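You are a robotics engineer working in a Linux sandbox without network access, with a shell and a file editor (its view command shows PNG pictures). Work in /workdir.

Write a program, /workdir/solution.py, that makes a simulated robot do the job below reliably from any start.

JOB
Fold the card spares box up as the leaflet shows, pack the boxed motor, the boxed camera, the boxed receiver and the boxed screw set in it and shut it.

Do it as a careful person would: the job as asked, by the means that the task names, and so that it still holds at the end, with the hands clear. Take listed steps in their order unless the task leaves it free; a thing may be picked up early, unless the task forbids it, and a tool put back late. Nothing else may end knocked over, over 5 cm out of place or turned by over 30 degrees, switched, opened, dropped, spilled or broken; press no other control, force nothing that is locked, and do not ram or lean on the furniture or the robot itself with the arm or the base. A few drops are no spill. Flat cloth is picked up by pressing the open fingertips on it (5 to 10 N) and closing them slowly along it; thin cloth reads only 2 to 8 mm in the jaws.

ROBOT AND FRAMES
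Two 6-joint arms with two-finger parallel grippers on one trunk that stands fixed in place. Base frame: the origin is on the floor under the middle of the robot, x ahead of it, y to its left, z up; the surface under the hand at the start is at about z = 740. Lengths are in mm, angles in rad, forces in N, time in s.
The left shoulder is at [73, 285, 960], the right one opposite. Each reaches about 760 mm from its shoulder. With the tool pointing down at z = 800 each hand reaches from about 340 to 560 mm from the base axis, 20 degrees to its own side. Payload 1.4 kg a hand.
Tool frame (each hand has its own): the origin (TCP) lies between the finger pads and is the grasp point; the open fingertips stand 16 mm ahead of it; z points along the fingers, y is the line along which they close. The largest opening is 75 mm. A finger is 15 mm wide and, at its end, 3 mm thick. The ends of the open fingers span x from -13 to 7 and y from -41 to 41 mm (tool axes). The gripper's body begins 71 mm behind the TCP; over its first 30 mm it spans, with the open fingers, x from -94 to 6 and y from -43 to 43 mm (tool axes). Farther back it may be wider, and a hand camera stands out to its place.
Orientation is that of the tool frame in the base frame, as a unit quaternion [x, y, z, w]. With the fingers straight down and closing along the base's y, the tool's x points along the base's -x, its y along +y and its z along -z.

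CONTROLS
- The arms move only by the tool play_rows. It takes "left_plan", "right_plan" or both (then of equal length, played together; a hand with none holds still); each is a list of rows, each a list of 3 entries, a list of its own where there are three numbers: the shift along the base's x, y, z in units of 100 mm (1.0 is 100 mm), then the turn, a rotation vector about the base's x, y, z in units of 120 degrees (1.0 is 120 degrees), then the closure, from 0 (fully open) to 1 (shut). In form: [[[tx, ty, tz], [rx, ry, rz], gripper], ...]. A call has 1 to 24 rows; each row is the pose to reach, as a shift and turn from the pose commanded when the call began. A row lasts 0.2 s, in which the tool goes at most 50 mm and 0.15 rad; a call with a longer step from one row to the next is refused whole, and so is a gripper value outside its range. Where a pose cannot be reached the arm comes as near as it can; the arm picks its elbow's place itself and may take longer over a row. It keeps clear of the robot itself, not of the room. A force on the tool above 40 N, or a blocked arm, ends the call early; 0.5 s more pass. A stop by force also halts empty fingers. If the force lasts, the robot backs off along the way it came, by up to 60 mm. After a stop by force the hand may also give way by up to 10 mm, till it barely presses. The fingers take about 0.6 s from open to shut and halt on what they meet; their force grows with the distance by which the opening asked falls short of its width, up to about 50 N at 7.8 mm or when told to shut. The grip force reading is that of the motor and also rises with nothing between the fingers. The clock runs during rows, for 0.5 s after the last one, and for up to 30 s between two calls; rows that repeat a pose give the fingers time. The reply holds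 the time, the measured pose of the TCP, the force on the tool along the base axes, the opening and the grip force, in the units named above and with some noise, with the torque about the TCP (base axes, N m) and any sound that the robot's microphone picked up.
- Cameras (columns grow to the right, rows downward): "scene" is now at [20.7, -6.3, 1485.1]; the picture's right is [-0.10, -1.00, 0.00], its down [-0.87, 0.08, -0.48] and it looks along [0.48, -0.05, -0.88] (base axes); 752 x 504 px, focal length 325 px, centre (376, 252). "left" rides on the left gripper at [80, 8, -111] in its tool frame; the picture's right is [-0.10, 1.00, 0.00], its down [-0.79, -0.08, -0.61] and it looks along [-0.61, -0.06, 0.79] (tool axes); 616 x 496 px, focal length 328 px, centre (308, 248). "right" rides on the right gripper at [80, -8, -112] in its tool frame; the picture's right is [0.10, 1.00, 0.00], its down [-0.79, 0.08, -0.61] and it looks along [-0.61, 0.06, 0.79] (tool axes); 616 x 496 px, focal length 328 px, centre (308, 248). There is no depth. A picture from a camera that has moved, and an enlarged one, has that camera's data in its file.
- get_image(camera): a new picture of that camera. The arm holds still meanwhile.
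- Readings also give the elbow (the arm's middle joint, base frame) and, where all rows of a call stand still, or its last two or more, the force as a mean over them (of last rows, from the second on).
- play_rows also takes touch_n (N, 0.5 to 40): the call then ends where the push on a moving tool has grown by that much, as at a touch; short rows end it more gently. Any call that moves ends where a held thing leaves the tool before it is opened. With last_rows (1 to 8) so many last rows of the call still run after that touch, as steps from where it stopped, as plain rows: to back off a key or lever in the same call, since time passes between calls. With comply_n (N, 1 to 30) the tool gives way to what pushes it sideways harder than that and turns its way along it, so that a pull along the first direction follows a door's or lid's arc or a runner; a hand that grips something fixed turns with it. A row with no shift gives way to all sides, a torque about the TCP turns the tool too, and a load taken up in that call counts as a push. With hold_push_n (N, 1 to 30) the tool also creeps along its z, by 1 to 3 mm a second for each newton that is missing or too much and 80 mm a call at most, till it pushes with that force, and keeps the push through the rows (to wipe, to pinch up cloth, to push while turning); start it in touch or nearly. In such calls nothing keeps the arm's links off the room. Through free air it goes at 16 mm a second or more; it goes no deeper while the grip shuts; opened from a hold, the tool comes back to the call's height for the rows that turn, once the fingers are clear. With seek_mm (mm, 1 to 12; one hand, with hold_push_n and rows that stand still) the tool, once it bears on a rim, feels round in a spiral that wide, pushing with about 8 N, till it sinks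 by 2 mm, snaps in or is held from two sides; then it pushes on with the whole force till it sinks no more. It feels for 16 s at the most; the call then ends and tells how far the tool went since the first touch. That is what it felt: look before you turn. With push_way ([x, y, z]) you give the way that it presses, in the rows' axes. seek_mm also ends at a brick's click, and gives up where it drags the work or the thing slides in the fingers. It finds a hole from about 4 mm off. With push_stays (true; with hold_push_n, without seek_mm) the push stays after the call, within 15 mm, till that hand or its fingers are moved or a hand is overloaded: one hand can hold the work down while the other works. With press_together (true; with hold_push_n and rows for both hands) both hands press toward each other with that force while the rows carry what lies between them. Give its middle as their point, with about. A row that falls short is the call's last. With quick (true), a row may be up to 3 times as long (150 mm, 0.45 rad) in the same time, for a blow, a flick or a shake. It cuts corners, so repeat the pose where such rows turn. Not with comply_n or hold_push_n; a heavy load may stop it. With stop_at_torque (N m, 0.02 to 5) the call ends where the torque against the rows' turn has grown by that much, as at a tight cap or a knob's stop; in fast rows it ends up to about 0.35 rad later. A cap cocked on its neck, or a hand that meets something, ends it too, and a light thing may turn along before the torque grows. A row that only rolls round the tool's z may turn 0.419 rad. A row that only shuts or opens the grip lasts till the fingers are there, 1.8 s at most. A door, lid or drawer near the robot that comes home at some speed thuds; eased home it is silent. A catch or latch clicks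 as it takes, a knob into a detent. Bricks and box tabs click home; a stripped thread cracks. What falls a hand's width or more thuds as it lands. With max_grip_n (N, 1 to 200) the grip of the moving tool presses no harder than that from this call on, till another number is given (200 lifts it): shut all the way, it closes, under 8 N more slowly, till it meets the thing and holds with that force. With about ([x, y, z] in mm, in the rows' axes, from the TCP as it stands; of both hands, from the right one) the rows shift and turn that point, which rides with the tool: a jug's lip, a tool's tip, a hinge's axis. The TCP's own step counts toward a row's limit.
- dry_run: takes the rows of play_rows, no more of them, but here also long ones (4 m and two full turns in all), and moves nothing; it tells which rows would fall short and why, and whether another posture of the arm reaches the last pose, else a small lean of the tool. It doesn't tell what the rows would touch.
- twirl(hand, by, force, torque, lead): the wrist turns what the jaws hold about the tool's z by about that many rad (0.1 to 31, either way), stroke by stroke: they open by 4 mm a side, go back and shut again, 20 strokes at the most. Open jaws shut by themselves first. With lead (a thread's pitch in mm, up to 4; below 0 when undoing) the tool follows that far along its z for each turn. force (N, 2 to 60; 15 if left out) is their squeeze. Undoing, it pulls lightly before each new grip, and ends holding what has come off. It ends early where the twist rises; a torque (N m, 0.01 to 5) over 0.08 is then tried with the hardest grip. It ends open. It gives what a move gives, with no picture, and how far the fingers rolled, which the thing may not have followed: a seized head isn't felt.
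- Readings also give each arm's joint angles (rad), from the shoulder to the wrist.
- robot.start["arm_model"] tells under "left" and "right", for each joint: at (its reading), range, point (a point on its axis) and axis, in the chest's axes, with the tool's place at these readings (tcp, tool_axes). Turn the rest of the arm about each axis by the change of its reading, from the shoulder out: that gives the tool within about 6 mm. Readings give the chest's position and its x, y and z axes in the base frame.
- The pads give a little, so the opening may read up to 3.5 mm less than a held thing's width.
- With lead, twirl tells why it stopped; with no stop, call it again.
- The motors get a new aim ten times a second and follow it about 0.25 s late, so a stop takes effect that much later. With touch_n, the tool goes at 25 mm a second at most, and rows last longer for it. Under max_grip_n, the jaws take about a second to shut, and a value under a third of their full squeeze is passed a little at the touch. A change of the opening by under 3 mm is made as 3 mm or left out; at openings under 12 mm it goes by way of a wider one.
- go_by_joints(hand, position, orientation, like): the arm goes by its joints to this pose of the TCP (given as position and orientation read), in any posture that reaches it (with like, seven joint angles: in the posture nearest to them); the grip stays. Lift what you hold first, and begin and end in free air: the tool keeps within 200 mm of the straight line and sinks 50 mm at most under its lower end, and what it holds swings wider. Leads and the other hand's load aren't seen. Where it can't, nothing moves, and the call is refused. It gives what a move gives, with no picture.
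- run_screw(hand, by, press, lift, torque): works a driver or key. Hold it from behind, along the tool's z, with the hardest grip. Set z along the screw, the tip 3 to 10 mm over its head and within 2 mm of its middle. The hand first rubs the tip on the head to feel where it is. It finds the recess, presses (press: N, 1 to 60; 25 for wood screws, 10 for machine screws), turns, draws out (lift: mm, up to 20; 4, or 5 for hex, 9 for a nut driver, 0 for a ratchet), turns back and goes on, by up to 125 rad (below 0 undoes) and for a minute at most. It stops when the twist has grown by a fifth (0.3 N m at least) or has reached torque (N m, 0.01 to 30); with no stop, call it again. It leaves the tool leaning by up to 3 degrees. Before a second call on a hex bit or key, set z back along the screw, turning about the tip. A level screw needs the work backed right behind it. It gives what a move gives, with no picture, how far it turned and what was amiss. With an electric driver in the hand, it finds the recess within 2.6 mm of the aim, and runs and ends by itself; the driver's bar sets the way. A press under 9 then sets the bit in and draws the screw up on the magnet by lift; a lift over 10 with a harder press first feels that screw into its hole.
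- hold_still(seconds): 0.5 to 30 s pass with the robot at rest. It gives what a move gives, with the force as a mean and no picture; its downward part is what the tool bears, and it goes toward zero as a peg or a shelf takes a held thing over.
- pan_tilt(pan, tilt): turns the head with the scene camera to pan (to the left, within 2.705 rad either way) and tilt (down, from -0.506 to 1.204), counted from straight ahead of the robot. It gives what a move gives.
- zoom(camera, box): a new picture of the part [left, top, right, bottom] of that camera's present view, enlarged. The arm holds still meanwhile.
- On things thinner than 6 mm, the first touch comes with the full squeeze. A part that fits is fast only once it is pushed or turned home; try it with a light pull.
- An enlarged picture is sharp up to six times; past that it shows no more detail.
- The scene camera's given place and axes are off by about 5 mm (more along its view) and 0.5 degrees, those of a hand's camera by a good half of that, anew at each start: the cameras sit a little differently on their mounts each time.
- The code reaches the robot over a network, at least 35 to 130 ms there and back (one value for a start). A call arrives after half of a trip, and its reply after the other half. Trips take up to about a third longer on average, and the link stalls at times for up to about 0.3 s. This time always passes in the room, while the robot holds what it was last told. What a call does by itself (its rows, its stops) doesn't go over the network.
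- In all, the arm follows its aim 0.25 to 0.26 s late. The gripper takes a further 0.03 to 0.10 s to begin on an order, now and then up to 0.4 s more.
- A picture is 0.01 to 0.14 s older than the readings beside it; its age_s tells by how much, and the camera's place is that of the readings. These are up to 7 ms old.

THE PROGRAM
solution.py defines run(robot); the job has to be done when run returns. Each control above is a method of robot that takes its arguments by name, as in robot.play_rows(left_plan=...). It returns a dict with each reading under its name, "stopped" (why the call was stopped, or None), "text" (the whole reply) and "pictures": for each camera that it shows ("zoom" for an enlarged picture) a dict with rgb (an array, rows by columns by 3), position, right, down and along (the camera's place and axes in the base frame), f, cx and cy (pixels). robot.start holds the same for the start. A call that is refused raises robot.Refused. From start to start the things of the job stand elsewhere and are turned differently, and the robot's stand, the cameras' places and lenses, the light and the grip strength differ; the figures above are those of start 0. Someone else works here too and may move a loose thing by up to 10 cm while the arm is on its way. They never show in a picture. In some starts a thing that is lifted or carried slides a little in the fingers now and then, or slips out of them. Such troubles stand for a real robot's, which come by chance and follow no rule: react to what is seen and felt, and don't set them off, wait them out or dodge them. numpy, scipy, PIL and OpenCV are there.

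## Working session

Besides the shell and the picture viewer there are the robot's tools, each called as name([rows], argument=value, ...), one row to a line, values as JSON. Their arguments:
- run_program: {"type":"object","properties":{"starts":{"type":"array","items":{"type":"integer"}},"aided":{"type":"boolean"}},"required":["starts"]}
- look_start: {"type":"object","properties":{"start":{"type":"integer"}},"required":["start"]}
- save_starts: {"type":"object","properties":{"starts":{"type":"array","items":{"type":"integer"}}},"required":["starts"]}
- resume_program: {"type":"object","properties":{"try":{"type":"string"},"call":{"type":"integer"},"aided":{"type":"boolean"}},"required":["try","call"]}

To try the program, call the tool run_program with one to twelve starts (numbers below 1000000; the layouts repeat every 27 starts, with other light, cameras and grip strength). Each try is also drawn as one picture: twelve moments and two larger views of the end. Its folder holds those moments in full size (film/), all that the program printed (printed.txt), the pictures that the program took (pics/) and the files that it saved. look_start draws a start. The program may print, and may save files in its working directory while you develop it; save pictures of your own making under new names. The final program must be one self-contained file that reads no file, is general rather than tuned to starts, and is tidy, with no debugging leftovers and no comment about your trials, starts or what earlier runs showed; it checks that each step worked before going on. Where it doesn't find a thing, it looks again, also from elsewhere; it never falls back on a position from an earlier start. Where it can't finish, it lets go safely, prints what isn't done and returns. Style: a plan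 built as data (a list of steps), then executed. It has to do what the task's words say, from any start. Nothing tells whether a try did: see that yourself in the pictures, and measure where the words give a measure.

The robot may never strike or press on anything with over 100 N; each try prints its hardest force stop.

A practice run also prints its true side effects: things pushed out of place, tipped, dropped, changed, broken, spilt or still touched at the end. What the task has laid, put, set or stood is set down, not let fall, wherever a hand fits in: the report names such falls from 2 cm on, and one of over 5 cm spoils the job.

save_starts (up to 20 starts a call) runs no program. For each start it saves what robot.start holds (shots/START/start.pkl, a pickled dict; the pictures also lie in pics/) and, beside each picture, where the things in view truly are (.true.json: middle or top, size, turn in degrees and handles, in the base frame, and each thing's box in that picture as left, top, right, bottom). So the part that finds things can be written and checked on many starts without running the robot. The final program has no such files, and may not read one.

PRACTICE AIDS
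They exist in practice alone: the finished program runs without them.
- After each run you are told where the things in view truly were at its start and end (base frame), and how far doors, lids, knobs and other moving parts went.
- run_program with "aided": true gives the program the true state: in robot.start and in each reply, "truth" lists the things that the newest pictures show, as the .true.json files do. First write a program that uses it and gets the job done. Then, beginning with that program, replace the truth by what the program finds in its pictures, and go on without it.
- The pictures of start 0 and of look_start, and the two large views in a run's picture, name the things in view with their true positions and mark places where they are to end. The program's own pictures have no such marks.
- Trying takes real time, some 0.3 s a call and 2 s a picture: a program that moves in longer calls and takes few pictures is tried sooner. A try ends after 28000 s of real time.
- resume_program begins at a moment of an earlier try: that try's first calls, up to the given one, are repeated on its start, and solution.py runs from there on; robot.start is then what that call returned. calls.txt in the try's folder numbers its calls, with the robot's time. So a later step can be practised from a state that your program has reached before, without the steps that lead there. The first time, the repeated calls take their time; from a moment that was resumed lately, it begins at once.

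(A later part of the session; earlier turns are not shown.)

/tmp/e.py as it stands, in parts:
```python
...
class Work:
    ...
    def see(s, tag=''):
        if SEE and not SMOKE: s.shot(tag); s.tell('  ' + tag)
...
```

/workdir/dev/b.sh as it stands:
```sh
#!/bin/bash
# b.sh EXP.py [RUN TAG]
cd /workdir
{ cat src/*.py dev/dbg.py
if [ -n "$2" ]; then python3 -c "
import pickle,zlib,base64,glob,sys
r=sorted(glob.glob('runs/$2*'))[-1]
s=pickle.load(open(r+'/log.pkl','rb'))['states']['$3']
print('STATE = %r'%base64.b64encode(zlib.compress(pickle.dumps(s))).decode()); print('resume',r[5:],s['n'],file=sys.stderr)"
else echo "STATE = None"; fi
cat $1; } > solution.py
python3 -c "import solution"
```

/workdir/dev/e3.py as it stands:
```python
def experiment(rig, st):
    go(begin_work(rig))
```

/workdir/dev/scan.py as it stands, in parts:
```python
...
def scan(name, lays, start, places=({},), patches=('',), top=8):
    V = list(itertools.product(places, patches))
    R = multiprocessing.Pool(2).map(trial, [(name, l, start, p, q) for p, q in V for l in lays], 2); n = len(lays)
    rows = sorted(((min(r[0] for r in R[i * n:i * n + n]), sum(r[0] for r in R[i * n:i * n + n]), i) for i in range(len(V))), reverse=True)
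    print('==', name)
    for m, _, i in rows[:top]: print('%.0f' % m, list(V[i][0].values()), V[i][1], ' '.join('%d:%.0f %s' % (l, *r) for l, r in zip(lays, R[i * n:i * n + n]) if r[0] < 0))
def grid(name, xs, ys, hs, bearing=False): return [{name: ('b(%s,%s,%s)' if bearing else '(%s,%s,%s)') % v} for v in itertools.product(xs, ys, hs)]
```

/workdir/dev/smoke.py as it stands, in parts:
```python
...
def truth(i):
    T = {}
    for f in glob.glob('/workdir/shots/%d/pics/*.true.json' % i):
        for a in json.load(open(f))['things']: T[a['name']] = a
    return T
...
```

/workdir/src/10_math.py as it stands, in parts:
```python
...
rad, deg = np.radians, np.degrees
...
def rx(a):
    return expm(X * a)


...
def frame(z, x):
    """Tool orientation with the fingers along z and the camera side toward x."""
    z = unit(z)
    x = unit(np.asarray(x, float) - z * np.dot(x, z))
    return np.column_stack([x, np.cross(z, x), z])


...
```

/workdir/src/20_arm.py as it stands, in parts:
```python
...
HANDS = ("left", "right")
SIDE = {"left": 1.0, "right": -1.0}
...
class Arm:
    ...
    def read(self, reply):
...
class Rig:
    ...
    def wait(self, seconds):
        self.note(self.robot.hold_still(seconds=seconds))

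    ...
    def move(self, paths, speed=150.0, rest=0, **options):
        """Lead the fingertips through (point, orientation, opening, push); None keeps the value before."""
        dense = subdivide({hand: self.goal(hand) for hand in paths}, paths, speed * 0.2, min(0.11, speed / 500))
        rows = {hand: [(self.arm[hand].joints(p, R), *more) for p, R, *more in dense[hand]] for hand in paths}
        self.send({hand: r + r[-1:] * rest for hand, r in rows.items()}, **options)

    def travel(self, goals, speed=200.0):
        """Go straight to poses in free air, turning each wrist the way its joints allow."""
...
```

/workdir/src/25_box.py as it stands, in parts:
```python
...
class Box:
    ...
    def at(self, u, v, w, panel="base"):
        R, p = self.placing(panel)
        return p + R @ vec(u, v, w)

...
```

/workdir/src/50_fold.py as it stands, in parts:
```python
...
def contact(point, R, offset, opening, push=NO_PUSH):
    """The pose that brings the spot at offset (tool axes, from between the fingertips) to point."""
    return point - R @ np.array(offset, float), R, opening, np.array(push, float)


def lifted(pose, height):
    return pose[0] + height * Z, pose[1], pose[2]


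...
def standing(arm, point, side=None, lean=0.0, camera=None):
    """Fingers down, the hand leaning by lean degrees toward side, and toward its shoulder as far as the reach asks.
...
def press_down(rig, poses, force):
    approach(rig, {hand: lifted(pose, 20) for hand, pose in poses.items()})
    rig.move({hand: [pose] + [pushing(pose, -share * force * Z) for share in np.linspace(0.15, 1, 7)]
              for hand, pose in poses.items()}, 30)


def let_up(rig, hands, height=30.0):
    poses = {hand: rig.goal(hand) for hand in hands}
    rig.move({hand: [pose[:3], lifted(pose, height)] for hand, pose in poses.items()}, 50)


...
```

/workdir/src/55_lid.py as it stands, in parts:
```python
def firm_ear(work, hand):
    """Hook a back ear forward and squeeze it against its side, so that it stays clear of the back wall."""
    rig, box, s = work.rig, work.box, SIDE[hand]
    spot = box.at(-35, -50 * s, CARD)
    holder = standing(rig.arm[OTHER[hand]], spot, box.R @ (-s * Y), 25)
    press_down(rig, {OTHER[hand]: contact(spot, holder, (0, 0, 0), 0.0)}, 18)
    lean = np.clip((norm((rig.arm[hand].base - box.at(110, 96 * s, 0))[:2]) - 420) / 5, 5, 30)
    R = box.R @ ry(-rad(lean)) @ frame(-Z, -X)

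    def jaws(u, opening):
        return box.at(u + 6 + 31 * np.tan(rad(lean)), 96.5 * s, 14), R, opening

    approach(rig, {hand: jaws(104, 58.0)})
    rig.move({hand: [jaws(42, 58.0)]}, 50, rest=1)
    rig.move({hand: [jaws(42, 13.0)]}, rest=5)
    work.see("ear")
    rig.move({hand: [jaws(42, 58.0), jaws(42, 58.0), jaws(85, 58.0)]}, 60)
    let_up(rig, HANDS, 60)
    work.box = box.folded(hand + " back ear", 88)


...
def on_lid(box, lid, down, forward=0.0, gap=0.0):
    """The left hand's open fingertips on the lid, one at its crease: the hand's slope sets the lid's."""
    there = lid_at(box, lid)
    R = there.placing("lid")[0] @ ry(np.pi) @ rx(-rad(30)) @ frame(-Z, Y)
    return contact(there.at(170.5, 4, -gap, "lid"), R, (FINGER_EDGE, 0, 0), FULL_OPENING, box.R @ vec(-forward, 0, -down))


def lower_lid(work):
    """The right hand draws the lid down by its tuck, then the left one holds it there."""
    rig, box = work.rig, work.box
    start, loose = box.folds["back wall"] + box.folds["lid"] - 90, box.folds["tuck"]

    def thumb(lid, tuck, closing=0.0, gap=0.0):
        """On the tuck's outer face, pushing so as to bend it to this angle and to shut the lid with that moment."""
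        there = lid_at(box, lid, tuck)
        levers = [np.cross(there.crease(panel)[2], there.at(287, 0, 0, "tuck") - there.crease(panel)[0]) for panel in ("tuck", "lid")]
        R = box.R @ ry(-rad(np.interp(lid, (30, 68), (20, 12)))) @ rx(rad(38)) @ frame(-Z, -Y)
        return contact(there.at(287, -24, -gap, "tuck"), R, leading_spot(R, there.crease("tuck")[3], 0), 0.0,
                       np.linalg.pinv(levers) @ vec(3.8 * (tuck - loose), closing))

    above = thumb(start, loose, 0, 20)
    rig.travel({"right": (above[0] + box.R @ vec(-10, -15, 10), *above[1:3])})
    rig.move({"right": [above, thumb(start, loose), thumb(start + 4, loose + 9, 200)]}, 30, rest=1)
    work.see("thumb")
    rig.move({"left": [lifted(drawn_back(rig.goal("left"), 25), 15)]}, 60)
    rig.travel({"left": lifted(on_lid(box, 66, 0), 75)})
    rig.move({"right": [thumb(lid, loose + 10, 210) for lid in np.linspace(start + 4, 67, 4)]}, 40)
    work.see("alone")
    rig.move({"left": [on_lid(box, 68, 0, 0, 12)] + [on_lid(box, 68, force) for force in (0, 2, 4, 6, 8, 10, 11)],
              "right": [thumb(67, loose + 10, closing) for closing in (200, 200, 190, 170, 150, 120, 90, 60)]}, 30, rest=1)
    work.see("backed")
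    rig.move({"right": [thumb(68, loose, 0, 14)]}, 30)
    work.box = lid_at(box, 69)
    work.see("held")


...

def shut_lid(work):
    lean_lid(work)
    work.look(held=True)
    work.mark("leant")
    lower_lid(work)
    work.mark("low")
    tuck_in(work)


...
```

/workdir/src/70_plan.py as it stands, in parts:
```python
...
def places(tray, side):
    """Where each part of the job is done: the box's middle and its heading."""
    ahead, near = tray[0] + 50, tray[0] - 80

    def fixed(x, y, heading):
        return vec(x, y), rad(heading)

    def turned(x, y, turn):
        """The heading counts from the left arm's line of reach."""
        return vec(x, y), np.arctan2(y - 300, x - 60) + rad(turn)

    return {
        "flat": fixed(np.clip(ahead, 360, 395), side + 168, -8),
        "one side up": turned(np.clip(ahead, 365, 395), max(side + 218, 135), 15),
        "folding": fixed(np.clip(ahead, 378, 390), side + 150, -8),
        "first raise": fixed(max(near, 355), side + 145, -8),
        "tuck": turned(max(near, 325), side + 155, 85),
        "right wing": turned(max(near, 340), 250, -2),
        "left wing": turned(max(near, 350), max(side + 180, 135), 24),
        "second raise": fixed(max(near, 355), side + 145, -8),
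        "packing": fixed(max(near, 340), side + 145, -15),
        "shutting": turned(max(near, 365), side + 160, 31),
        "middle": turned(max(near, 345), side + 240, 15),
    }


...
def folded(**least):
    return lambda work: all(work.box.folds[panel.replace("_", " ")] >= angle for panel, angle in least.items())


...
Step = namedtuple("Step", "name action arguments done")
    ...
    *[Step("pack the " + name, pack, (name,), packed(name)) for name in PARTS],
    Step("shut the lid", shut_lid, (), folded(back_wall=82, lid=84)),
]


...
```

resume_program(try="055_start10", call=586, aided=true)

```text
start 10: the program ran to its end; ended at 1082 s after 58 calls; force stops 0; side effects: none; picture: runs/056_start10/film.png
truly, at the start (base frame, mm): card spares box middle [328.0, 172.0, 741.0], turned -120.0 degrees; boxed motor middle [236.0, -46.0, 759.0], turned -102.0 degrees; card spares box inside top [329.0, 171.0, 743.0], turned -120.0 degrees; boxed camera middle [224.0, -135.0, 758.0], turned -94.0 degrees; boxed receiver middle [327.0, -61.0, 754.0], turned -101.0 degrees; boxed screw set middle [315.0, -150.0, 755.0], turned -94.0 degrees; order tray middle [276.0, -98.0, 745.0], turned -98.0 degrees; card spares box right back ear middle [353.0, 20.0, 741.0], turned to 0.0 degrees (shut 90.0, open 0.0); card spares box right lid wing middle [443.0, -21.0, 741.0], turned to 0.0 degrees (shut 90.0, open 0.0); card spares box front wall middle [242.0, 222.0, 741.0], turned to -0.0 degrees (shut 90.0, open 0.0); card spares box right side middle [268.0, 69.0, 741.0], turned to 0.0 degrees (shut 90.0, open 0.0); card spares box wall top middle [220.0, 235.0, 741.0], turned to -0.0 degrees (shut 90.0, open 0.0); card spares box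 right front ear middle [180.0, 121.0, 741.0], turned to -0.0 degrees (shut 90.0, open 0.0); card spares box back wall middle [414.0, 122.0, 741.0], turned to -0.0 degrees (shut 90.0, open 0.0); card spares box inner wall middle [198.0, 248.0, 741.0], turned to 0.0 degrees (shut 90.0, open 0.0); card spares box left side middle [388.0, 275.0, 741.0], turned to 0.0 degrees (shut 90.0, open 0.0)
truly, at the end (base frame, mm): card spares box middle [377.0, 168.0, 741.0], turned -82.0 degrees; boxed motor middle [351.0, 204.0, 758.0], turned -82.0 degrees; card spares box inside top [378.0, 169.0, 743.0], turned -82.0 degrees; boxed camera middle [360.0, 133.0, 757.0], turned -82.0 degrees; boxed receiver middle [404.0, 212.0, 753.0], turned -82.0 degrees; boxed screw set middle [415.0, 138.0, 754.0], turned -82.0 degrees; card spares box left side middle [363.0, 264.0, 764.0], turned to 90.0 degrees (shut 90.0, open 0.0); card spares box left lid wing middle [368.0, 261.0, 766.0], turned to 88.3 degrees (shut 90.0, open 0.0); card spares box left front ear middle [294.0, 225.0, 764.0], turned to 89.6 degrees (shut 90.0, open 0.0); card spares box wall top middle [304.0, 158.0, 787.0], turned to 79.4 degrees (shut 90.0, open 0.0); card spares box left back ear middle [439.0, 249.0, 764.0], turned to 89.4 degrees (shut 90.0, open 0.0); card spares box lid middle [384.0, 169.0, 784.0], turned to 95.0 degrees (shut 90.0, open 0.0); card spares box inner wall middle [308.0, 158.0, 766.0], turned to 99.5 degrees (shut 90.0, open 0.0); card spares box front wall middle [301.0, 157.0, 764.0], turned to 89.5 degrees (shut 90.0, open 0.0); card spares box lid flap middle [312.0, 159.0, 763.0], turned to 84.7 degrees (shut 90.0, open 0.0); landing pad middle [508.0, -263.0, 764.0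], its own corners [[516.0, -269.0, 741.0], [433.0, -175.0, 750.0], [496.0, -212.0, 830.0], [611.0, -377.0, 741.0]], 19% lying open
truly, parts that move: card spares box right back ear turns from 90 (shut) to 0 (open) degrees: 0 at the start, -25 to 168.9 on the way, 89.4 at the end; card spares box right lid wing turns from 90 (shut) to 0 (open) degrees: 0 at the start, 0 to 149.9 on the way, 87.6 at the end; card spares box front wall turns from 90 (shut) to 0 (open) degrees: -0 at the start, -1.2 to 93.9 on the way, 89.5 at the end; card spares box right side turns from 90 (shut) to 0 (open) degrees: 0 at the start, 0 to 146.5 on the way, 89.7 at the end; card spares box wall top turns from 90 (shut) to 0 (open) degrees: -0 at the start, -0 to 97.8 on the way, 79.4 at the end; card spares box right front ear turns from 90 (shut) to 0 (open) degrees: -0 at the start, -24.5 to 154.3 on the way, 89.6 at the end; card spares box back wall turns from 90 (shut) to 0 (open) degrees: -0 at the start, -0 to 90.7 on the way, 87.3 at the end; card spares box inner wall turns from 90 (shut) to 0 (open) degrees: 0 at the start, 0 to 100.9 on the way, 99.5 at the end
```

```bash
cd /workdir; dev/oo 056; mkdir -p keep/056 && cp -r runs/056_start10 keep/056/; rm -rf keep/src_056; cp -r src keep/src_056
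```

```text
M shut the lid 0
597 LOOK | 379,170,741 -84 0 B=42 F=90 in=101 lfe=90 L=90 rbe=90 rfe=90 R=90 top=80 | R [-72 -57 40] l-0,-56 o8.7 F[-3 0 4]
603 120 | 378,170,742 -83 0 llw=89 lid=28 lf=56 rlw=88 | L [ 23 50 152] l1,40 o0.0 F[4 2 0] R [-73 -58 40] l1,-56 o8.7 F[-2 -1 7]
607 LOOK | 377,170,741 -83 0 | L [ 25 49 151] l2,40 o0.0 F[4 3 1] R [-74 -94 107] l0,-56 o23.5 F[-2 2 -1]
M leant
610 thumb | 377,170,741 -82 0 B=91 lbe=91 lid=31 lf=70 | L [ 24 49 150] l2,40 o0.0 F[ 3 1 -1] R [-23 -20 169] l-19,-39 o0.0 F[4 3 2]
615 alone | 377,170,741 -82 0 lid=66 lf=65 | L [ 29 1 149] l26,33 o75.0 F[-1 1 0] R [-77 -21 94] l-11,-39 o0.0 F[0 0 3]
617 backed | 377,170,741 -82 0 B=88 lid=70 lf=59 | L [33 1 67] l22,32 o74.5 F[ 2 1 15] R [-67 -22 97] l-14,-39 o0.0 F[-2 -1 0]
619 held | 377,170,741 -82 0 lf=56 | L [33 1 67] l22,32 o74.5 F[ 1 2 14] R [-86 -19 101] l-12,-38 o0.0 F[ 3 2 -1]
M low
621 before | 377,170,741 -82 0 | L [33 1 66] l22,32 o74.5 F[ 1 1 14] R [-102 8 65] l5,-39 o0.0 F[-3 -3 1]
623 sweep | 377,170,741 -82 0 | L [32 1 67] l23,32 o74.5 F[-2 2 13] R [-92 9 67] l6,-39 o0.0 F[-5 -3 1]
625 sweep | 377,170,741 -82 0 lf=65 | L [32 0 67] l23,32 o74.5 F[ 2 2 14] R [-88 9 66] l4,-38 o0.0 F[-2 3 -1]
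627 sweep | 377,170,741 -82 0 lf=93 | L [32 -1 67] l23,32 o75.0 F[ 3 2 13] R [-73 9 56] l-5,-38 o0.0 F[-1 3 -2]
629 sweep | 377,170,741 -82 0 lf=103 | L [32 -1 67] l23,32 o75.0 F[ 7 1 14] R [-64 8 54] l-15,-39 o0.0 F[-2 4 -3]
631 in | 376,169,741 -82 0 lid=81 lf=106 | L [24 0 55] l9,30 o75.0 F[ 5 1 17] R [-68 5 48] l-20,-39 o0.0 F[0 5 0]
633 off | 376,169,741 -82 0 lid=86 lf=90 | L [29 2 55] l8,30 o74.8 F[-3 0 13] R [-91 -11 82] l-19,-39 o0.0 F[ 2 3 -1]
635 home | 376,169,741 -82 0 lid=95 lf=85 | L [27 1 47] l-1,29 o74.8 F[ 0 1 18] R [-91 -12 81] l-19,-39 o0.0 F[ 1 4 -1]
643 LOOK | 377,168,741 -82 0 |
LEFT []
M end
```

```bash
cd /workdir && python3 dev/m.py 056 4 400
```

```text
/workdir/runs/056_start10 27 (1600, 1876)
```

View /workdir/pics/m.png

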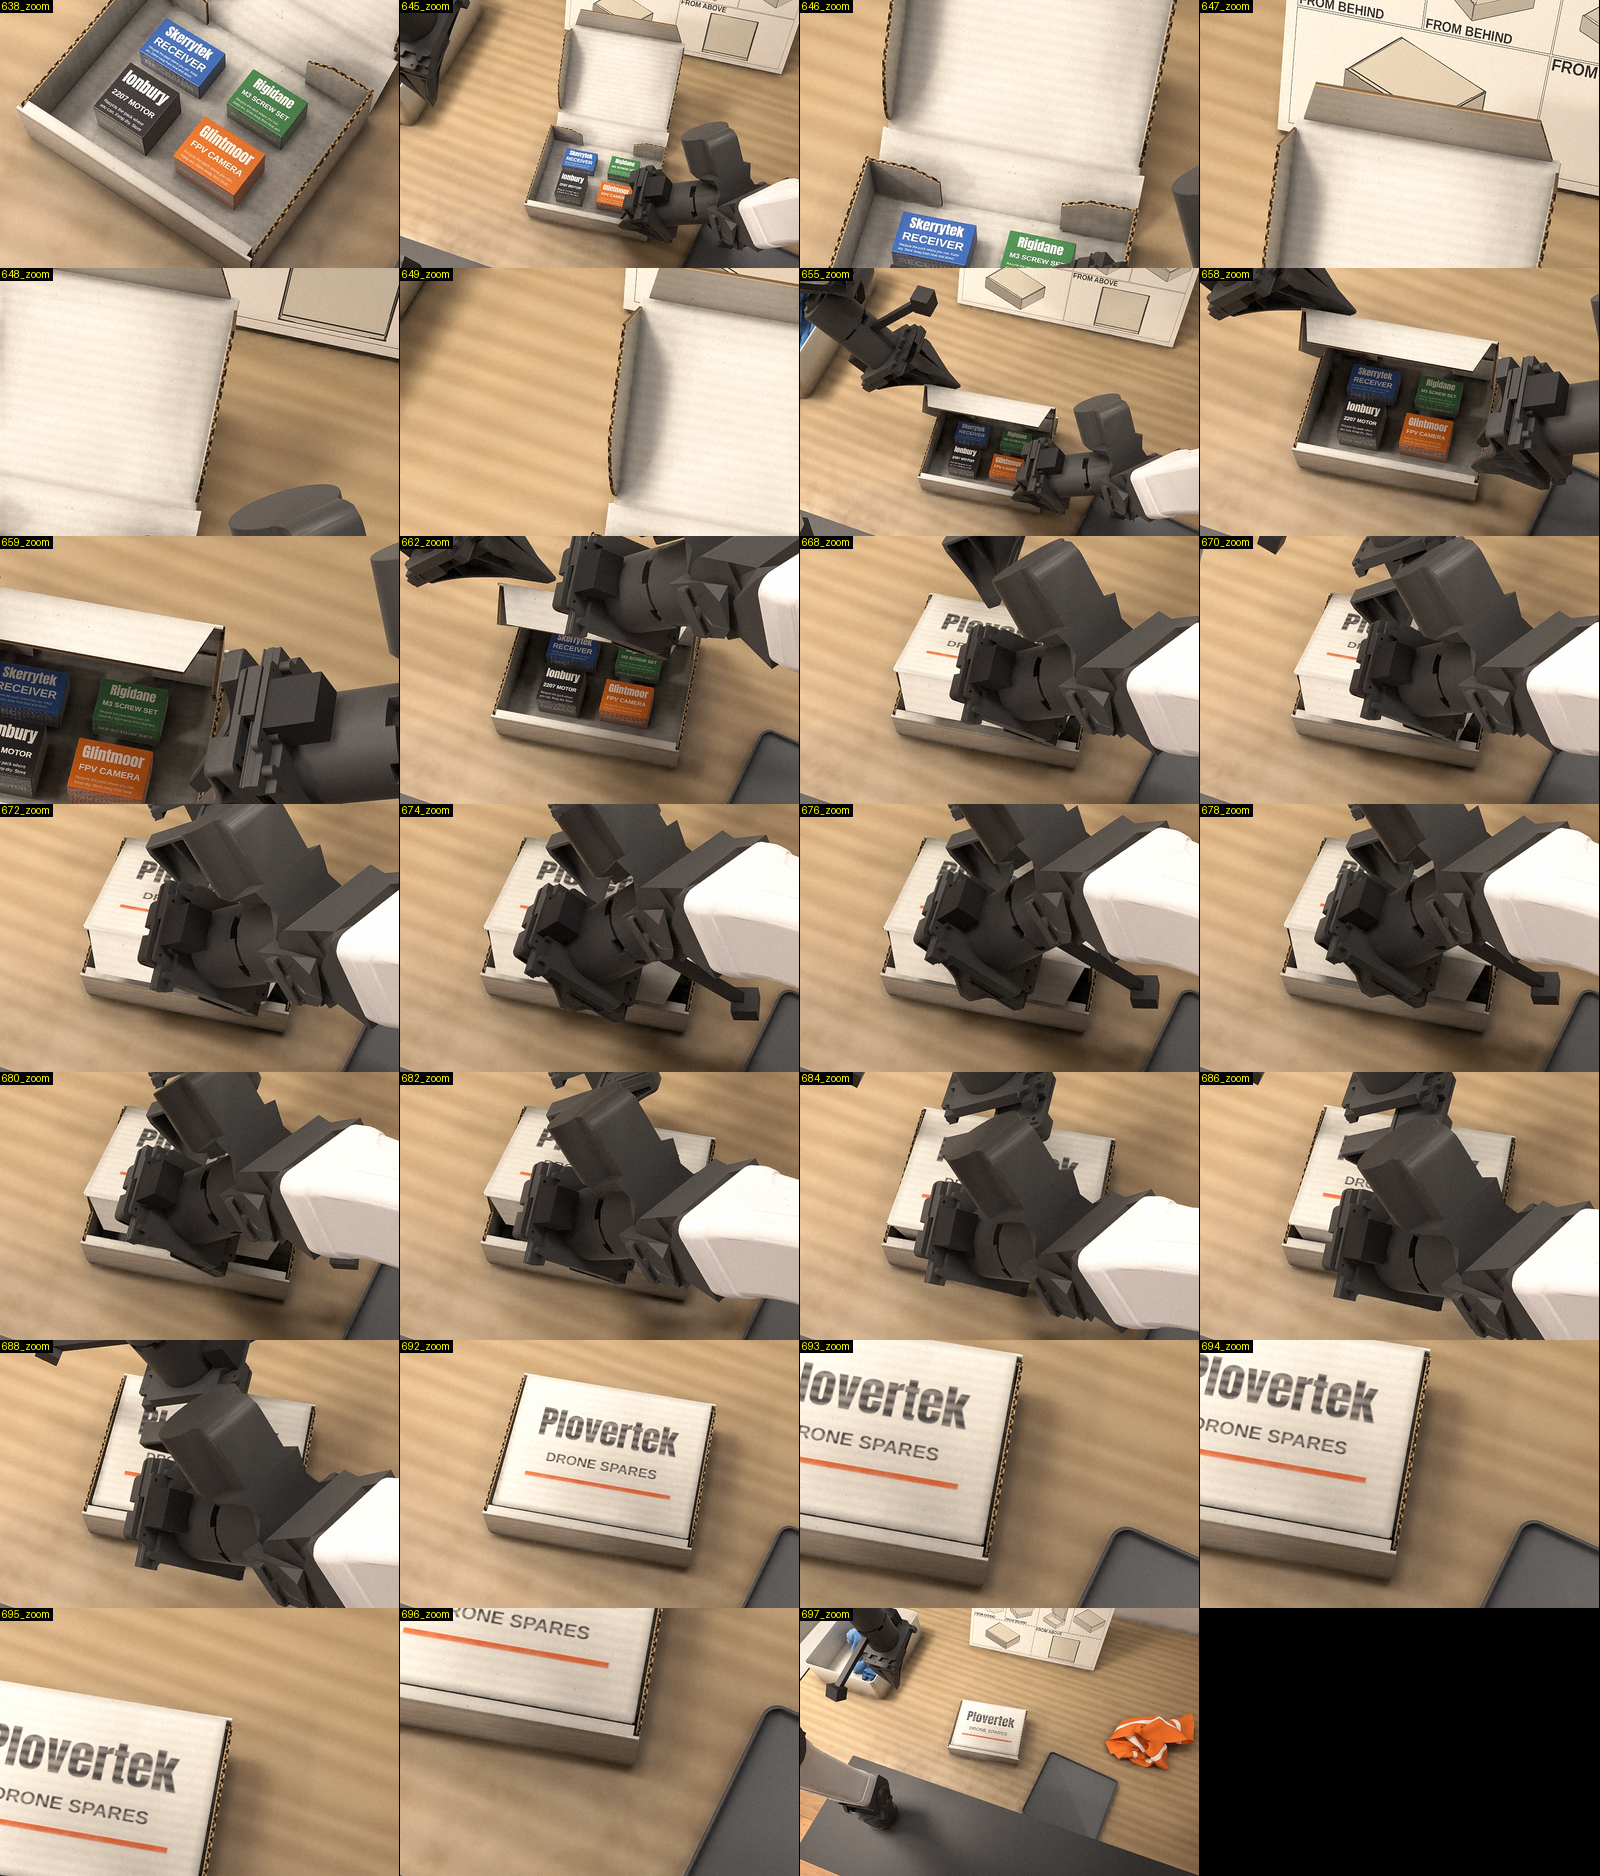

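```bash
cd /workdir && python3 - <<'E'
import re
s=open('src/55_lid.py').read()
s=s.replace('''def shut_lid(work):
''','''def press_home(work):
    """Press on the front wall over both tabs, which seats them fully."""
    rig, box = work.rig, work.box
    points = {hand: box.at(-73, 58 * SIDE[hand], 49) for hand in HANDS}
    press_down(rig, {hand: contact(p, standing(rig.arm[hand], p, box.R @ (SIDE[hand] * Y), 22), (0, 0, 0), 0.0)
                     for hand, p in points.items()}, 23)
    rig.wait(3)
    work.see("pressed")
    let_up(rig, HANDS, 60)


def shut_lid(work):
''')
open('src/55_lid.py','w').write(s)
s=open('src/70_plan.py').read()
s=s.replace('''folded(back_wall=82, lid=84)),
''','''folded(back_wall=82, lid=84)),
    Step("press the front wall home", press_home, (), folded(wall_top=85)),
''')
open('src/70_plan.py','w').write(s)
E
time LAY="0 1 2 9 10 18 20 21 23 8" dev/go dev/e3.py
```

```text
plate left aim fold_ear:left front ear 9:-11 8:-1 10:-0 18:0 23:1 21:1 (7) cam
hands fold_ear:left back ear 0:6 10:7 18:7 20:7 9:7 2:8 (10) finger/body
hands aim fold_ear:left back ear 9:5 1:5 2:6 20:7 18:8 0:9 (10) finger/body
hands aim fold_ear:right back ear 0:15 (1) body/finger
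plate right aim raise_lid:first raise 8:-19 9:-18 0:-17 21:-13 18:-12 23:-7 (8) wrist
plate right aim fold_flap:right wing 0:-5 9:-5 8:-5 21:-2 20:1 23:2 (7) pitchlink
hands fold_flap:right wing 2:0 18:2 10:8 20:8 1:9 21:10 (10) cam/motor
hands aim shut_lid 2:1 0:2 8:2 18:2 10:2 9:2 (10) finger/finger
hands aim press_home 2:14 10:14 0:15 (3) body/finger
limit left j3 fold_side:right side:folding 1:-6 21:2 23:2 20:2 (4) [355. -25. 877.]
hands fold_flap:left wing 20:9 1:9 (2) elbow/motor
hands aim fold_flap:left wing 1:13 20:14 (2) elbow/motor
plate right aim shut_lid 8:1 21:2 23:5 1:6 (4) cam
limit left j3 shut_lid 20:-12 1:-9 (2) [410.  83. 904.]
plate left aim fold_side:right side:folding 9:-10 (1) cam
plate right aim fold_ear:right front ear 9:-3 21:2 (2) body
tub left raise_front 9:18 (1) motor
plate right aim raise_lid:second raise 8:4 9:6 (2) wrist
plate right aim pack 9:6 (1) body
limit right j2 firm_ear 10:-10 (1) [481.  38. 873.]
tub left raise_lid:first raise 10:15 21:16 (2) motor
hands aim roll_front 20:13 (1) motor/finger
limit left j2 shut_lid 20:-11 (1) [605. 181. 899.]
limit left j3 raise_lid:first raise 21:-5 (1) [563. 301. 855.]
limit left j2 raise_lid:first raise 21:1 (1) [562. 301. 795.]
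parts left fold_side:right side:folding 8:3 (1) 
plate left aim press_home 8:-9 (1) cam
smoke done 408 calls 3936 rows
real	1m3.823s
user	2m0.418s
sys	0m1.567s
```

```bash
cd /workdir && cat > /tmp/sc.py <<'E'
import sys; sys.path.insert(0,'/workdir/dev')
from scan import *
L=[8,9,0,21,18,10,1,20]
scan('raise the back',L,'folding',grid('first raise',['355','370','385'],['side+145','side+170'],[-8,-16,-24]),top=6)
scan('shut the lid',L,'packing',grid('shutting',['350','365','380'],['side+160','side+185'],[19,25,31],True),top=6)
E
time python3 /tmp/sc.py
```

```text
== raise the back
-14 ['(370,side+145,-8)']  8:-3 plate right aim/wrist 9:-2 plate right aim/wrist 0:-1 plate right aim/wrist 21:-14 limit left j2 18:-2 plate right aim/wrist 10:-4 limit left j2
-15 ['(385,side+145,-8)']  21:-14 limit left j2 10:-15 limit left j2 20:-15 limit left j2
-17 ['(355,side+145,-8)']  8:-17 plate right aim/wrist 9:-16 plate right aim/wrist 0:-15 plate right aim/wrist 21:-11 plate right aim/wrist 18:-17 plate right aim/wrist 10:-3 tub left/motor 1:-4 plate right aim/wrist 20:-3 plate right aim/wrist
-19 ['(370,side+145,-16)']  8:-16 plate right aim/wrist 9:-15 plate right aim/wrist 0:-14 plate right aim/wrist 21:-19 limit left j3 18:-16 plate right aim/wrist 10:-15 limit left j2 1:-14 limit left j2 20:-15 limit left j2
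-19 ['(385,side+145,-16)']  8:-15 limit left j2 9:-15 limit left j2 0:-15 limit left j2 21:-19 limit left j3 18:-15 limit left j2 10:-15 limit left j2 1:-14 limit left j2 20:-15 limit left j2
-21 ['(385,side+170,-8)']  8:-17 tub left/motor 9:-7 tub left/motor 0:-4 tub left/motor 21:-17 limit left j3 18:-10 tub left/motor 10:-21 tub left/motor 1:-14 limit left j2 20:-15 limit left j2
== shut the lid
-9 ['b(350,side+185,31)']  8:-3 hands aim/finger/finger 9:-2 hands aim/finger/finger 0:-1 hands aim/finger/finger 21:-1 hands aim/finger/finger 18:-4 hands aim/finger/finger 10:-3 hands aim/finger/finger 1:-6 limit left j3 20:-9 limit left j3
-12 ['b(365,side+185,31)']  8:-2 hands aim/finger/finger 9:-2 hands aim/finger/finger 0:-2 hands aim/finger/finger 21:-1 hands aim/finger/finger 18:-2 hands aim/finger/finger 10:-2 hands aim/finger/finger 1:-8 limit left j3 20:-12 limit left j3
-12 ['b(350,side+160,31)']  8:-3 hands aim/finger/finger 9:-1 hands aim/finger/finger 0:-4 hands aim/finger/finger 21:-3 hands aim/finger/finger 18:-3 hands aim/finger/finger 10:-2 hands aim/finger/finger 1:-9 limit left j3 20:-12 limit left j3
-15 ['b(350,side+185,25)']  8:-1 hands aim/finger/finger 9:-3 hands aim/finger/finger 0:-2 hands aim/finger/finger 21:-1 hands aim/finger/finger 18:-0 hands aim/finger/finger 10:-2 hands aim/finger/finger 1:-14 limit left j2 20:-15 limit left j3
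-16 ['b(380,side+185,31)']  8:-2 hands aim/finger/finger 9:-2 hands aim/finger/finger 0:-2 hands aim/finger/finger 21:-2 tub left/body 18:-2 hands aim/finger/finger 10:-2 hands aim/finger/finger 1:-12 limit left j3 20:-16 limit left j3
-16 ['b(365,side+160,31)']  8:-2 hands aim/finger/finger 9:-2 hands aim/finger/finger 0:-2 hands aim/finger/finger 21:-1 hands aim/finger/finger 18:-2 hands aim/finger/finger 10:-2 hands aim/finger/finger 1:-13 limit left j3 20:-16 limit left j3
real	2m7.230s
user	4m4.331s
sys	0m0.971s
```

```bash
cd /workdir && python3 - <<'E'
s=open('src/55_lid.py').read()
old=s[s.index('    rig.travel({"left": lifted(on_lid(box, 66, 0), 75)})'):s.index('    rig.move({"left": [on_lid(box, 68, 0, 0, 12)]')]
new='''    rig.move({"right": [thumb(lid, loose + 10, 210) for lid in np.linspace(start + 4, 67, 4)]}, 40)
    work.see("alone")
    rig.travel({"left": lifted(on_lid(box, 85, 0), 85)})
'''
s=s.replace(old,new).replace('rig.move({"left": [on_lid(box, 68, 0, 0, 12)] + [on_lid(box, 68, force) for force in (0, 2, 4, 6, 8, 10, 11)],\n              "right": [thumb(67, loose + 10, closing) for closing in (200, 200, 190, 170, 150, 120, 90, 60)]}, 30, rest=1)',
 'rig.move({"left": [on_lid(box, 68, 0, 0, 14)]}, 80)\n    rig.move({"left": [on_lid(box, 68, force) for force in (0, 2, 4, 6, 8, 10, 11)],\n              "right": [thumb(67, loose + 10, closing) for closing in (200, 190, 170, 150, 120, 90, 60)]}, 30, rest=1)')
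open('src/55_lid.py','w').write(s)
E
sed -i 's/"first raise": fixed(max(near, 355), side + 145, -8)/"first raise": fixed(max(near, 370), side + 145, -8)/' src/70_plan.py
dev/b.sh /tmp/e.py
cat > /tmp/sc.py <<'E'
import sys; sys.path.insert(0,'/workdir/dev')
from scan import *
L=[8,9,0,21,18,10,1,20]
scan('shut the lid+press',L,'packing',grid('shutting',['350','365'],['side+160','side+185'],[31,38,45],True),top=8)
scan('raise the back',L,'folding',grid('first raise',['355','365','375'],['side+135','side+150'],[-2,4]),top=6)
E
time python3 /tmp/sc.py
```

```text
== shut the lid+press
-13 ['b(365,side+185,45)']  8:-1 hands aim/finger/finger 9:-8 plate right aim/cam 0:-13 plate right aim/cam 21:-10 tub left/finger 18:-1 hands aim/finger/finger 10:-10 tub left/finger 1:-6 limit left j5 20:-9 limit left j5
-13 ['b(365,side+160,38)']  8:-3 hands aim/finger/finger 9:-8 plate right aim/cam 0:-13 plate right aim/cam 21:-0 hands aim/finger/finger 18:-3 hands aim/finger/finger 10:-2 hands aim/finger/finger 1:-5 plate right aim/cam 20:-8 plate right aim/cam
-13 ['b(350,side+160,45)']  8:-1 hands aim/finger/finger 9:-8 plate right aim/cam 0:-13 plate right aim/cam 21:-1 hands aim/finger/finger 18:-3 hands aim/finger/finger 10:-3 hands aim/finger/finger 1:-6 limit left j5 20:-9 limit left j5
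-13 ['b(350,side+185,38)']  8:-3 tub left/body 9:-8 plate right aim/cam 0:-13 plate right aim/cam 21:-7 tub left/body 18:-2 hands aim/finger/finger 10:-7 tub left/body 1:-5 plate right aim/cam 20:-8 plate right aim/cam
-13 ['b(365,side+185,38)']  8:-4 tub left/body 9:-8 plate right aim/cam 0:-13 plate right aim/cam 21:-7 tub left/body 18:-2 hands aim/finger/finger 10:-7 tub left/body 1:-5 plate right aim/cam 20:-8 plate right aim/cam
-13 ['b(350,side+160,31)']  8:-3 hands aim/finger/finger 9:-8 plate right aim/cam 0:-13 plate right aim/cam 21:-3 hands aim/finger/finger 18:-3 hands aim/finger/finger 10:-2 hands aim/finger/finger 1:-5 plate right aim/cam 20:-8 plate right aim/cam
-13 ['b(365,side+160,45)']  8:-1 hands aim/finger/finger 9:-8 plate right aim/cam 0:-13 plate right aim/cam 21:-1 hands aim/finger/finger 18:-1 hands aim/finger/finger 10:-2 hands aim/finger/finger 1:-7 limit left j5 20:-10 limit left j5
-13 ['b(350,side+160,38)']  8:-2 hands aim/finger/finger 9:-8 plate right aim/cam 0:-13 plate right aim/cam 21:-2 hands aim/finger/finger 18:-2 hands aim/finger/finger 10:-1 hands aim/finger/finger 1:-5 plate right aim/cam 20:-8 plate right aim/cam
== raise the back
-7 ['(375,side+135,-2)']  8:-0 tub left/motor 21:-6 tub left/motor 10:-7 tub left/motor
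-7 ['(365,side+135,-2)']  8:-1 tub left/motor 21:-6 tub left/motor 10:-7 tub left/motor
-8 ['(355,side+135,-2)']  8:-5 plate right aim/wrist 9:-4 plate right aim/wrist 0:-4 plate right aim/wrist 21:-7 tub left/motor 18:-5 plate right aim/wrist 10:-8 tub left/motor
-15 ['(375,side+135,4)']  8:-11 tub left/motor 0:-3 limit left j5 21:-14 tub left/motor 18:-2 tub left/motor 10:-15 tub left/motor 20:-2 limit left j5
-15 ['(365,side+135,4)']  8:-11 tub left/motor 0:-3 limit left j5 21:-15 tub left/motor 18:-2 tub left/motor 10:-15 tub left/motor
-16 ['(355,side+135,4)']  8:-12 tub left/motor 0:-3 limit left j5 21:-15 tub left/motor 18:-3 tub left/motor 10:-16 tub left/motor
real	1m54.859s
user	3m40.116s
sys	0m0.697s
```

```bash
cd /workdir && python3 - <<'E'
s=open('src/55_lid.py').read()
s=s.replace('''    points = {hand: box.at(-73, 58 * SIDE[hand], 49) for hand in HANDS}
    press_down(rig, {hand: contact(p, standing(rig.arm[hand], p, box.R @ (SIDE[hand] * Y), 22), (0, 0, 0), 0.0)
                     for hand, p in points.items()}, 23)
''','''    press_down(rig, {hand: (box.at(-73, 58 * s, 49), box.R @ rx(-s * rad(24)) @ frame(-Z, s * Y), 0.0) for hand, s in SIDE.items()}, 23)
''')
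open('src/55_lid.py','w').write(s)
s=open('src/70_plan.py').read()
s=s.replace('fixed(max(near, 370), side + 145, -8)','fixed(max(near, 368), side + 137, -4)').replace('turned(max(near, 365), side + 160, 31)','turned(max(near, 365), side + 160, 35)')
open('src/70_plan.py','w').write(s)
E
dev/b.sh /tmp/e.py
cat > /tmp/sc.py <<'E'
import sys; sys.path.insert(0,'/workdir/dev')
from scan import *
import smoke as K
for l in [0,1,2,8,9,10,18,20,21,23]:
    T=K.truth(l); t=T['order tray']; a=np.radians(t['yaw']+90); print(l, t['centre'][:2], round(t['centre'][1]+100*(abs(np.cos(a))+abs(np.sin(a)))))
L=[8,9,0,21,18,10,1,20]
scan('press the front',L,'shutting',top=8)
scan('left front ear+right front ear+left back ear in+firm the right',[8,9,21,18,10,20],'folding',grid('folding',['378','390'],['side+150','max(side+150,110)'],[-8,-3]),top=8)
scan('right wing',[0,2,8,9,18,10],'middle',grid('right wing',['max(tx-80,340)','355'],['250','230'],[-2,3],True),top=8)
E
time python3 /tmp/sc.py
```

```text
0 [392.0, -228.0] -112
1 [337.0, -191.0] -88
2 [443.0, -159.0] -52
8 [393.0, -92.0] 11
9 [265.0, -185.0] -75
10 [276.0, -98.0] 15
18 [442.0, -136.0] -33
20 [265.0, -198.0] -88
21 [324.0, -89.0] 22
23 [376.0, -211.0] -91
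== press the front
-9 []  8:-9 hands/finger/finger 9:-9 hands/finger/finger 0:-9 hands/finger/finger 21:-9 hands/finger/finger 18:-9 hands/finger/finger 10:-9 hands/finger/finger 1:-9 hands/finger/finger 20:-9 hands/finger/finger
== left front ear+right front ear+left back ear in+firm the right
-14 ['(390,side+150,-8)']  8:-2 hands/finger/body 9:-2 hands/finger/body 21:-2 hands/finger/body 18:-5 hands/finger/body 10:-14 limit right j2 20:-4 hands/finger/body
-14 ['(390,max(side+150,110),-8)']  8:-2 hands/finger/body 9:-5 hands/finger/body 21:-2 hands/finger/body 18:-5 hands/finger/body 10:-14 limit right j2 20:-6 hands/finger/body
-14 ['(390,side+150,-3)']  8:-8 plate left aim/cam 9:-6 plate left aim/cam 21:-6 limit right j2 18:-7 plate left aim/cam 10:-14 limit right j2 20:-2 hands/finger/body
-14 ['(390,max(side+150,110),-3)']  8:-8 plate left aim/cam 9:-7 plate left aim/cam 21:-6 limit right j2 18:-7 plate left aim/cam 10:-14 limit right j2 20:-2 hands/body/body
-14 ['(378,side+150,-8)']  8:-11 plate left aim/cam 9:-9 plate left aim/cam 21:-4 hands/finger/body 18:-10 plate left aim/cam 10:-14 limit right j2 20:-5 hands/finger/body
-14 ['(378,max(side+150,110),-8)']  8:-11 plate left aim/cam 9:-9 plate left aim/cam 21:-4 hands/finger/body 18:-10 plate left aim/cam 10:-14 limit right j2 20:-6 hands/body/body
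-20 ['(378,side+150,-3)']  8:-20 plate left aim/cam 9:-18 plate left aim/cam 21:-6 plate left aim/cam 18:-19 plate left aim/cam 10:-14 limit right j2 20:-4 hands/finger/body
-20 ['(378,max(side+150,110),-3)']  8:-20 plate left aim/cam 9:-19 plate left aim/cam 21:-6 plate left aim/cam 18:-19 plate left aim/cam 10:-14 limit right j2 20:-5 hands/finger/body
== right wing
-4 ['b(355,230,-2)']  0:-2 hands/cam/motor 2:-3 hands/cam/motor 8:-2 hands/cam/motor 9:-2 hands/cam/motor 18:-2 hands/cam/motor 10:-4 hands/cam/motor
-6 ['b(355,250,-2)']  0:-3 hands/cam/motor 2:-5 hands/cam/motor 8:-3 hands/cam/motor 9:-3 hands/cam/motor 18:-3 hands/cam/motor 10:-6 hands/cam/motor
-7 ['b(355,250,3)']  0:-3 hands/cam/motor 2:-4 hands/cam/motor 8:-3 hands/cam/motor 9:-3 hands/cam/motor 18:-3 hands/cam/motor 10:-7 hands/elbow/motor
-7 ['b(max(tx-80,340),250,3)']  2:-7 hands/cam/motor 18:-6 hands/cam/motor 10:-0 hands/cam/motor
-8 ['b(max(tx-80,340),250,-2)']  0:-5 plate right aim/wrist 2:-8 hands/cam/motor 8:-5 plate right aim/wrist 9:-5 plate right aim/wrist 18:-6 hands/cam/motor
-11 ['b(355,230,3)']  0:-1 hands/cam/motor 2:-5 hands/elbow/motor 8:-1 hands/cam/motor 9:-1 hands/cam/motor 18:-1 hands/cam/motor 10:-11 hands/elbow/motor
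-12 ['b(max(tx-80,340),230,3)']  0:-2 plate right aim/pitchlink 2:-12 hands/elbow/motor 8:-2 plate right aim/pitchlink 9:-2 plate right aim/pitchlink 18:-5 hands/elbow/motor
-15 ['b(max(tx-80,340),230,-2)']  0:-15 plate right aim/wrist 2:-6 hands/cam/motor 8:-15 plate right aim/wrist 9:-15 plate right aim/wrist 18:-4 hands/cam/motor
real	1m12.370s
user	2m18.329s
sys	0m1.081s
```

```bash
cd /workdir && python3 - <<'E'
s=open('src/55_lid.py').read()
s=s.replace('(box.at(-73, 58 * s, 49), box.R @ rx(-s * rad(24))','(box.at(-73, 62 * s, 49), box.R @ rx(-s * rad(29))').replace('- 420) / 5, 5, 30)','- 420) / 5, 5, 36)')
open('src/55_lid.py','w').write(s)
s=open('src/70_plan.py').read()
s=s.replace('fixed(np.clip(ahead, 378, 390), side + 150, -8)','fixed(388, side + 150, -8)').replace('turned(max(near, 340), 250, -2)','turned(max(near, 353), 235, -2)')
open('src/70_plan.py','w').write(s)
E
time LAY="0 1 2 9 10 18 20 21 23 8" dev/go dev/e3.py
```

```text
plate left aim fold_ear:left front ear 8:-3 18:-2 23:-1 9:-1 0:-1 (5) cam
hands fold_ear:left back ear 0:6 18:7 2:8 23:8 20:8 1:8 (10) finger/body
hands aim fold_ear:left back ear 9:3 2:5 1:6 18:8 0:9 20:9 (10) body/body
hands aim fold_ear:right back ear 0:15 (1) body/finger
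plate right aim raise_lid:first raise 8:1 18:2 9:2 0:2 (4) wrist
plate right aim fold_flap:right wing 0:-1 9:-1 8:-1 21:1 18:4 20:5 (7) pitchlink
hands fold_flap:right wing 1:-0 2:1 18:3 10:4 20:4 21:6 (10) elbow/motor
hands aim shut_lid 20:1 1:1 8:1 9:2 0:2 23:2 (10) finger/finger
hands aim press_home 0:10 18:13 9:14 8:15 (4) finger/finger
limit left j3 fold_side:right side:folding 1:-6 21:2 23:2 20:2 (4) [355. -25. 877.]
hands fold_flap:left wing 20:9 1:9 (2) elbow/motor
hands aim fold_flap:left wing 1:13 20:14 (2) elbow/motor
plate right aim shut_lid 8:1 21:2 23:5 1:6 (4) cam
plate left aim fold_side:right side:folding 9:-10 (1) cam
tub left raise_front 9:13 10:17 20:17 (3) motor
plate right aim raise_lid:second raise 8:4 9:6 (2) wrist
plate right aim pack 9:6 (1) body
limit right j2 firm_ear 10:-10 (1) [490.  36. 872.]
tub left raise_lid:first raise 10:13 21:14 (2) motor
hands aim roll_front 20:14 (1) motor/finger
parts left fold_side:right side:folding 8:3 (1) 
smoke done 410 calls 3940 rows
real	1m8.058s
user	2m5.406s
sys	0m1.720s
```

```bash
cd /workdir && sed -i 's/tray\[0\] + 50, tray\[0\] - 80/tray[0] + 50, tray[0] - 92/; s/turned(max(near, 353), 235, -2)/turned(max(near, 352), 248, -2)/' src/70_plan.py && LAY="1 2" dev/go dev/e3.py | grep -v aim
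```

```text
limit left j3 fold_side:right side:folding 1:-6 (1) [355. -25. 877.]
hands fold_ear:left back ear 2:8 1:8 (2) finger/body
hands fold_flap:right wing 1:3 2:4 (2) elbow/motor
hands fold_flap:left wing 1:9 (1) elbow/motor
smoke done 409 calls 3932 rows
```

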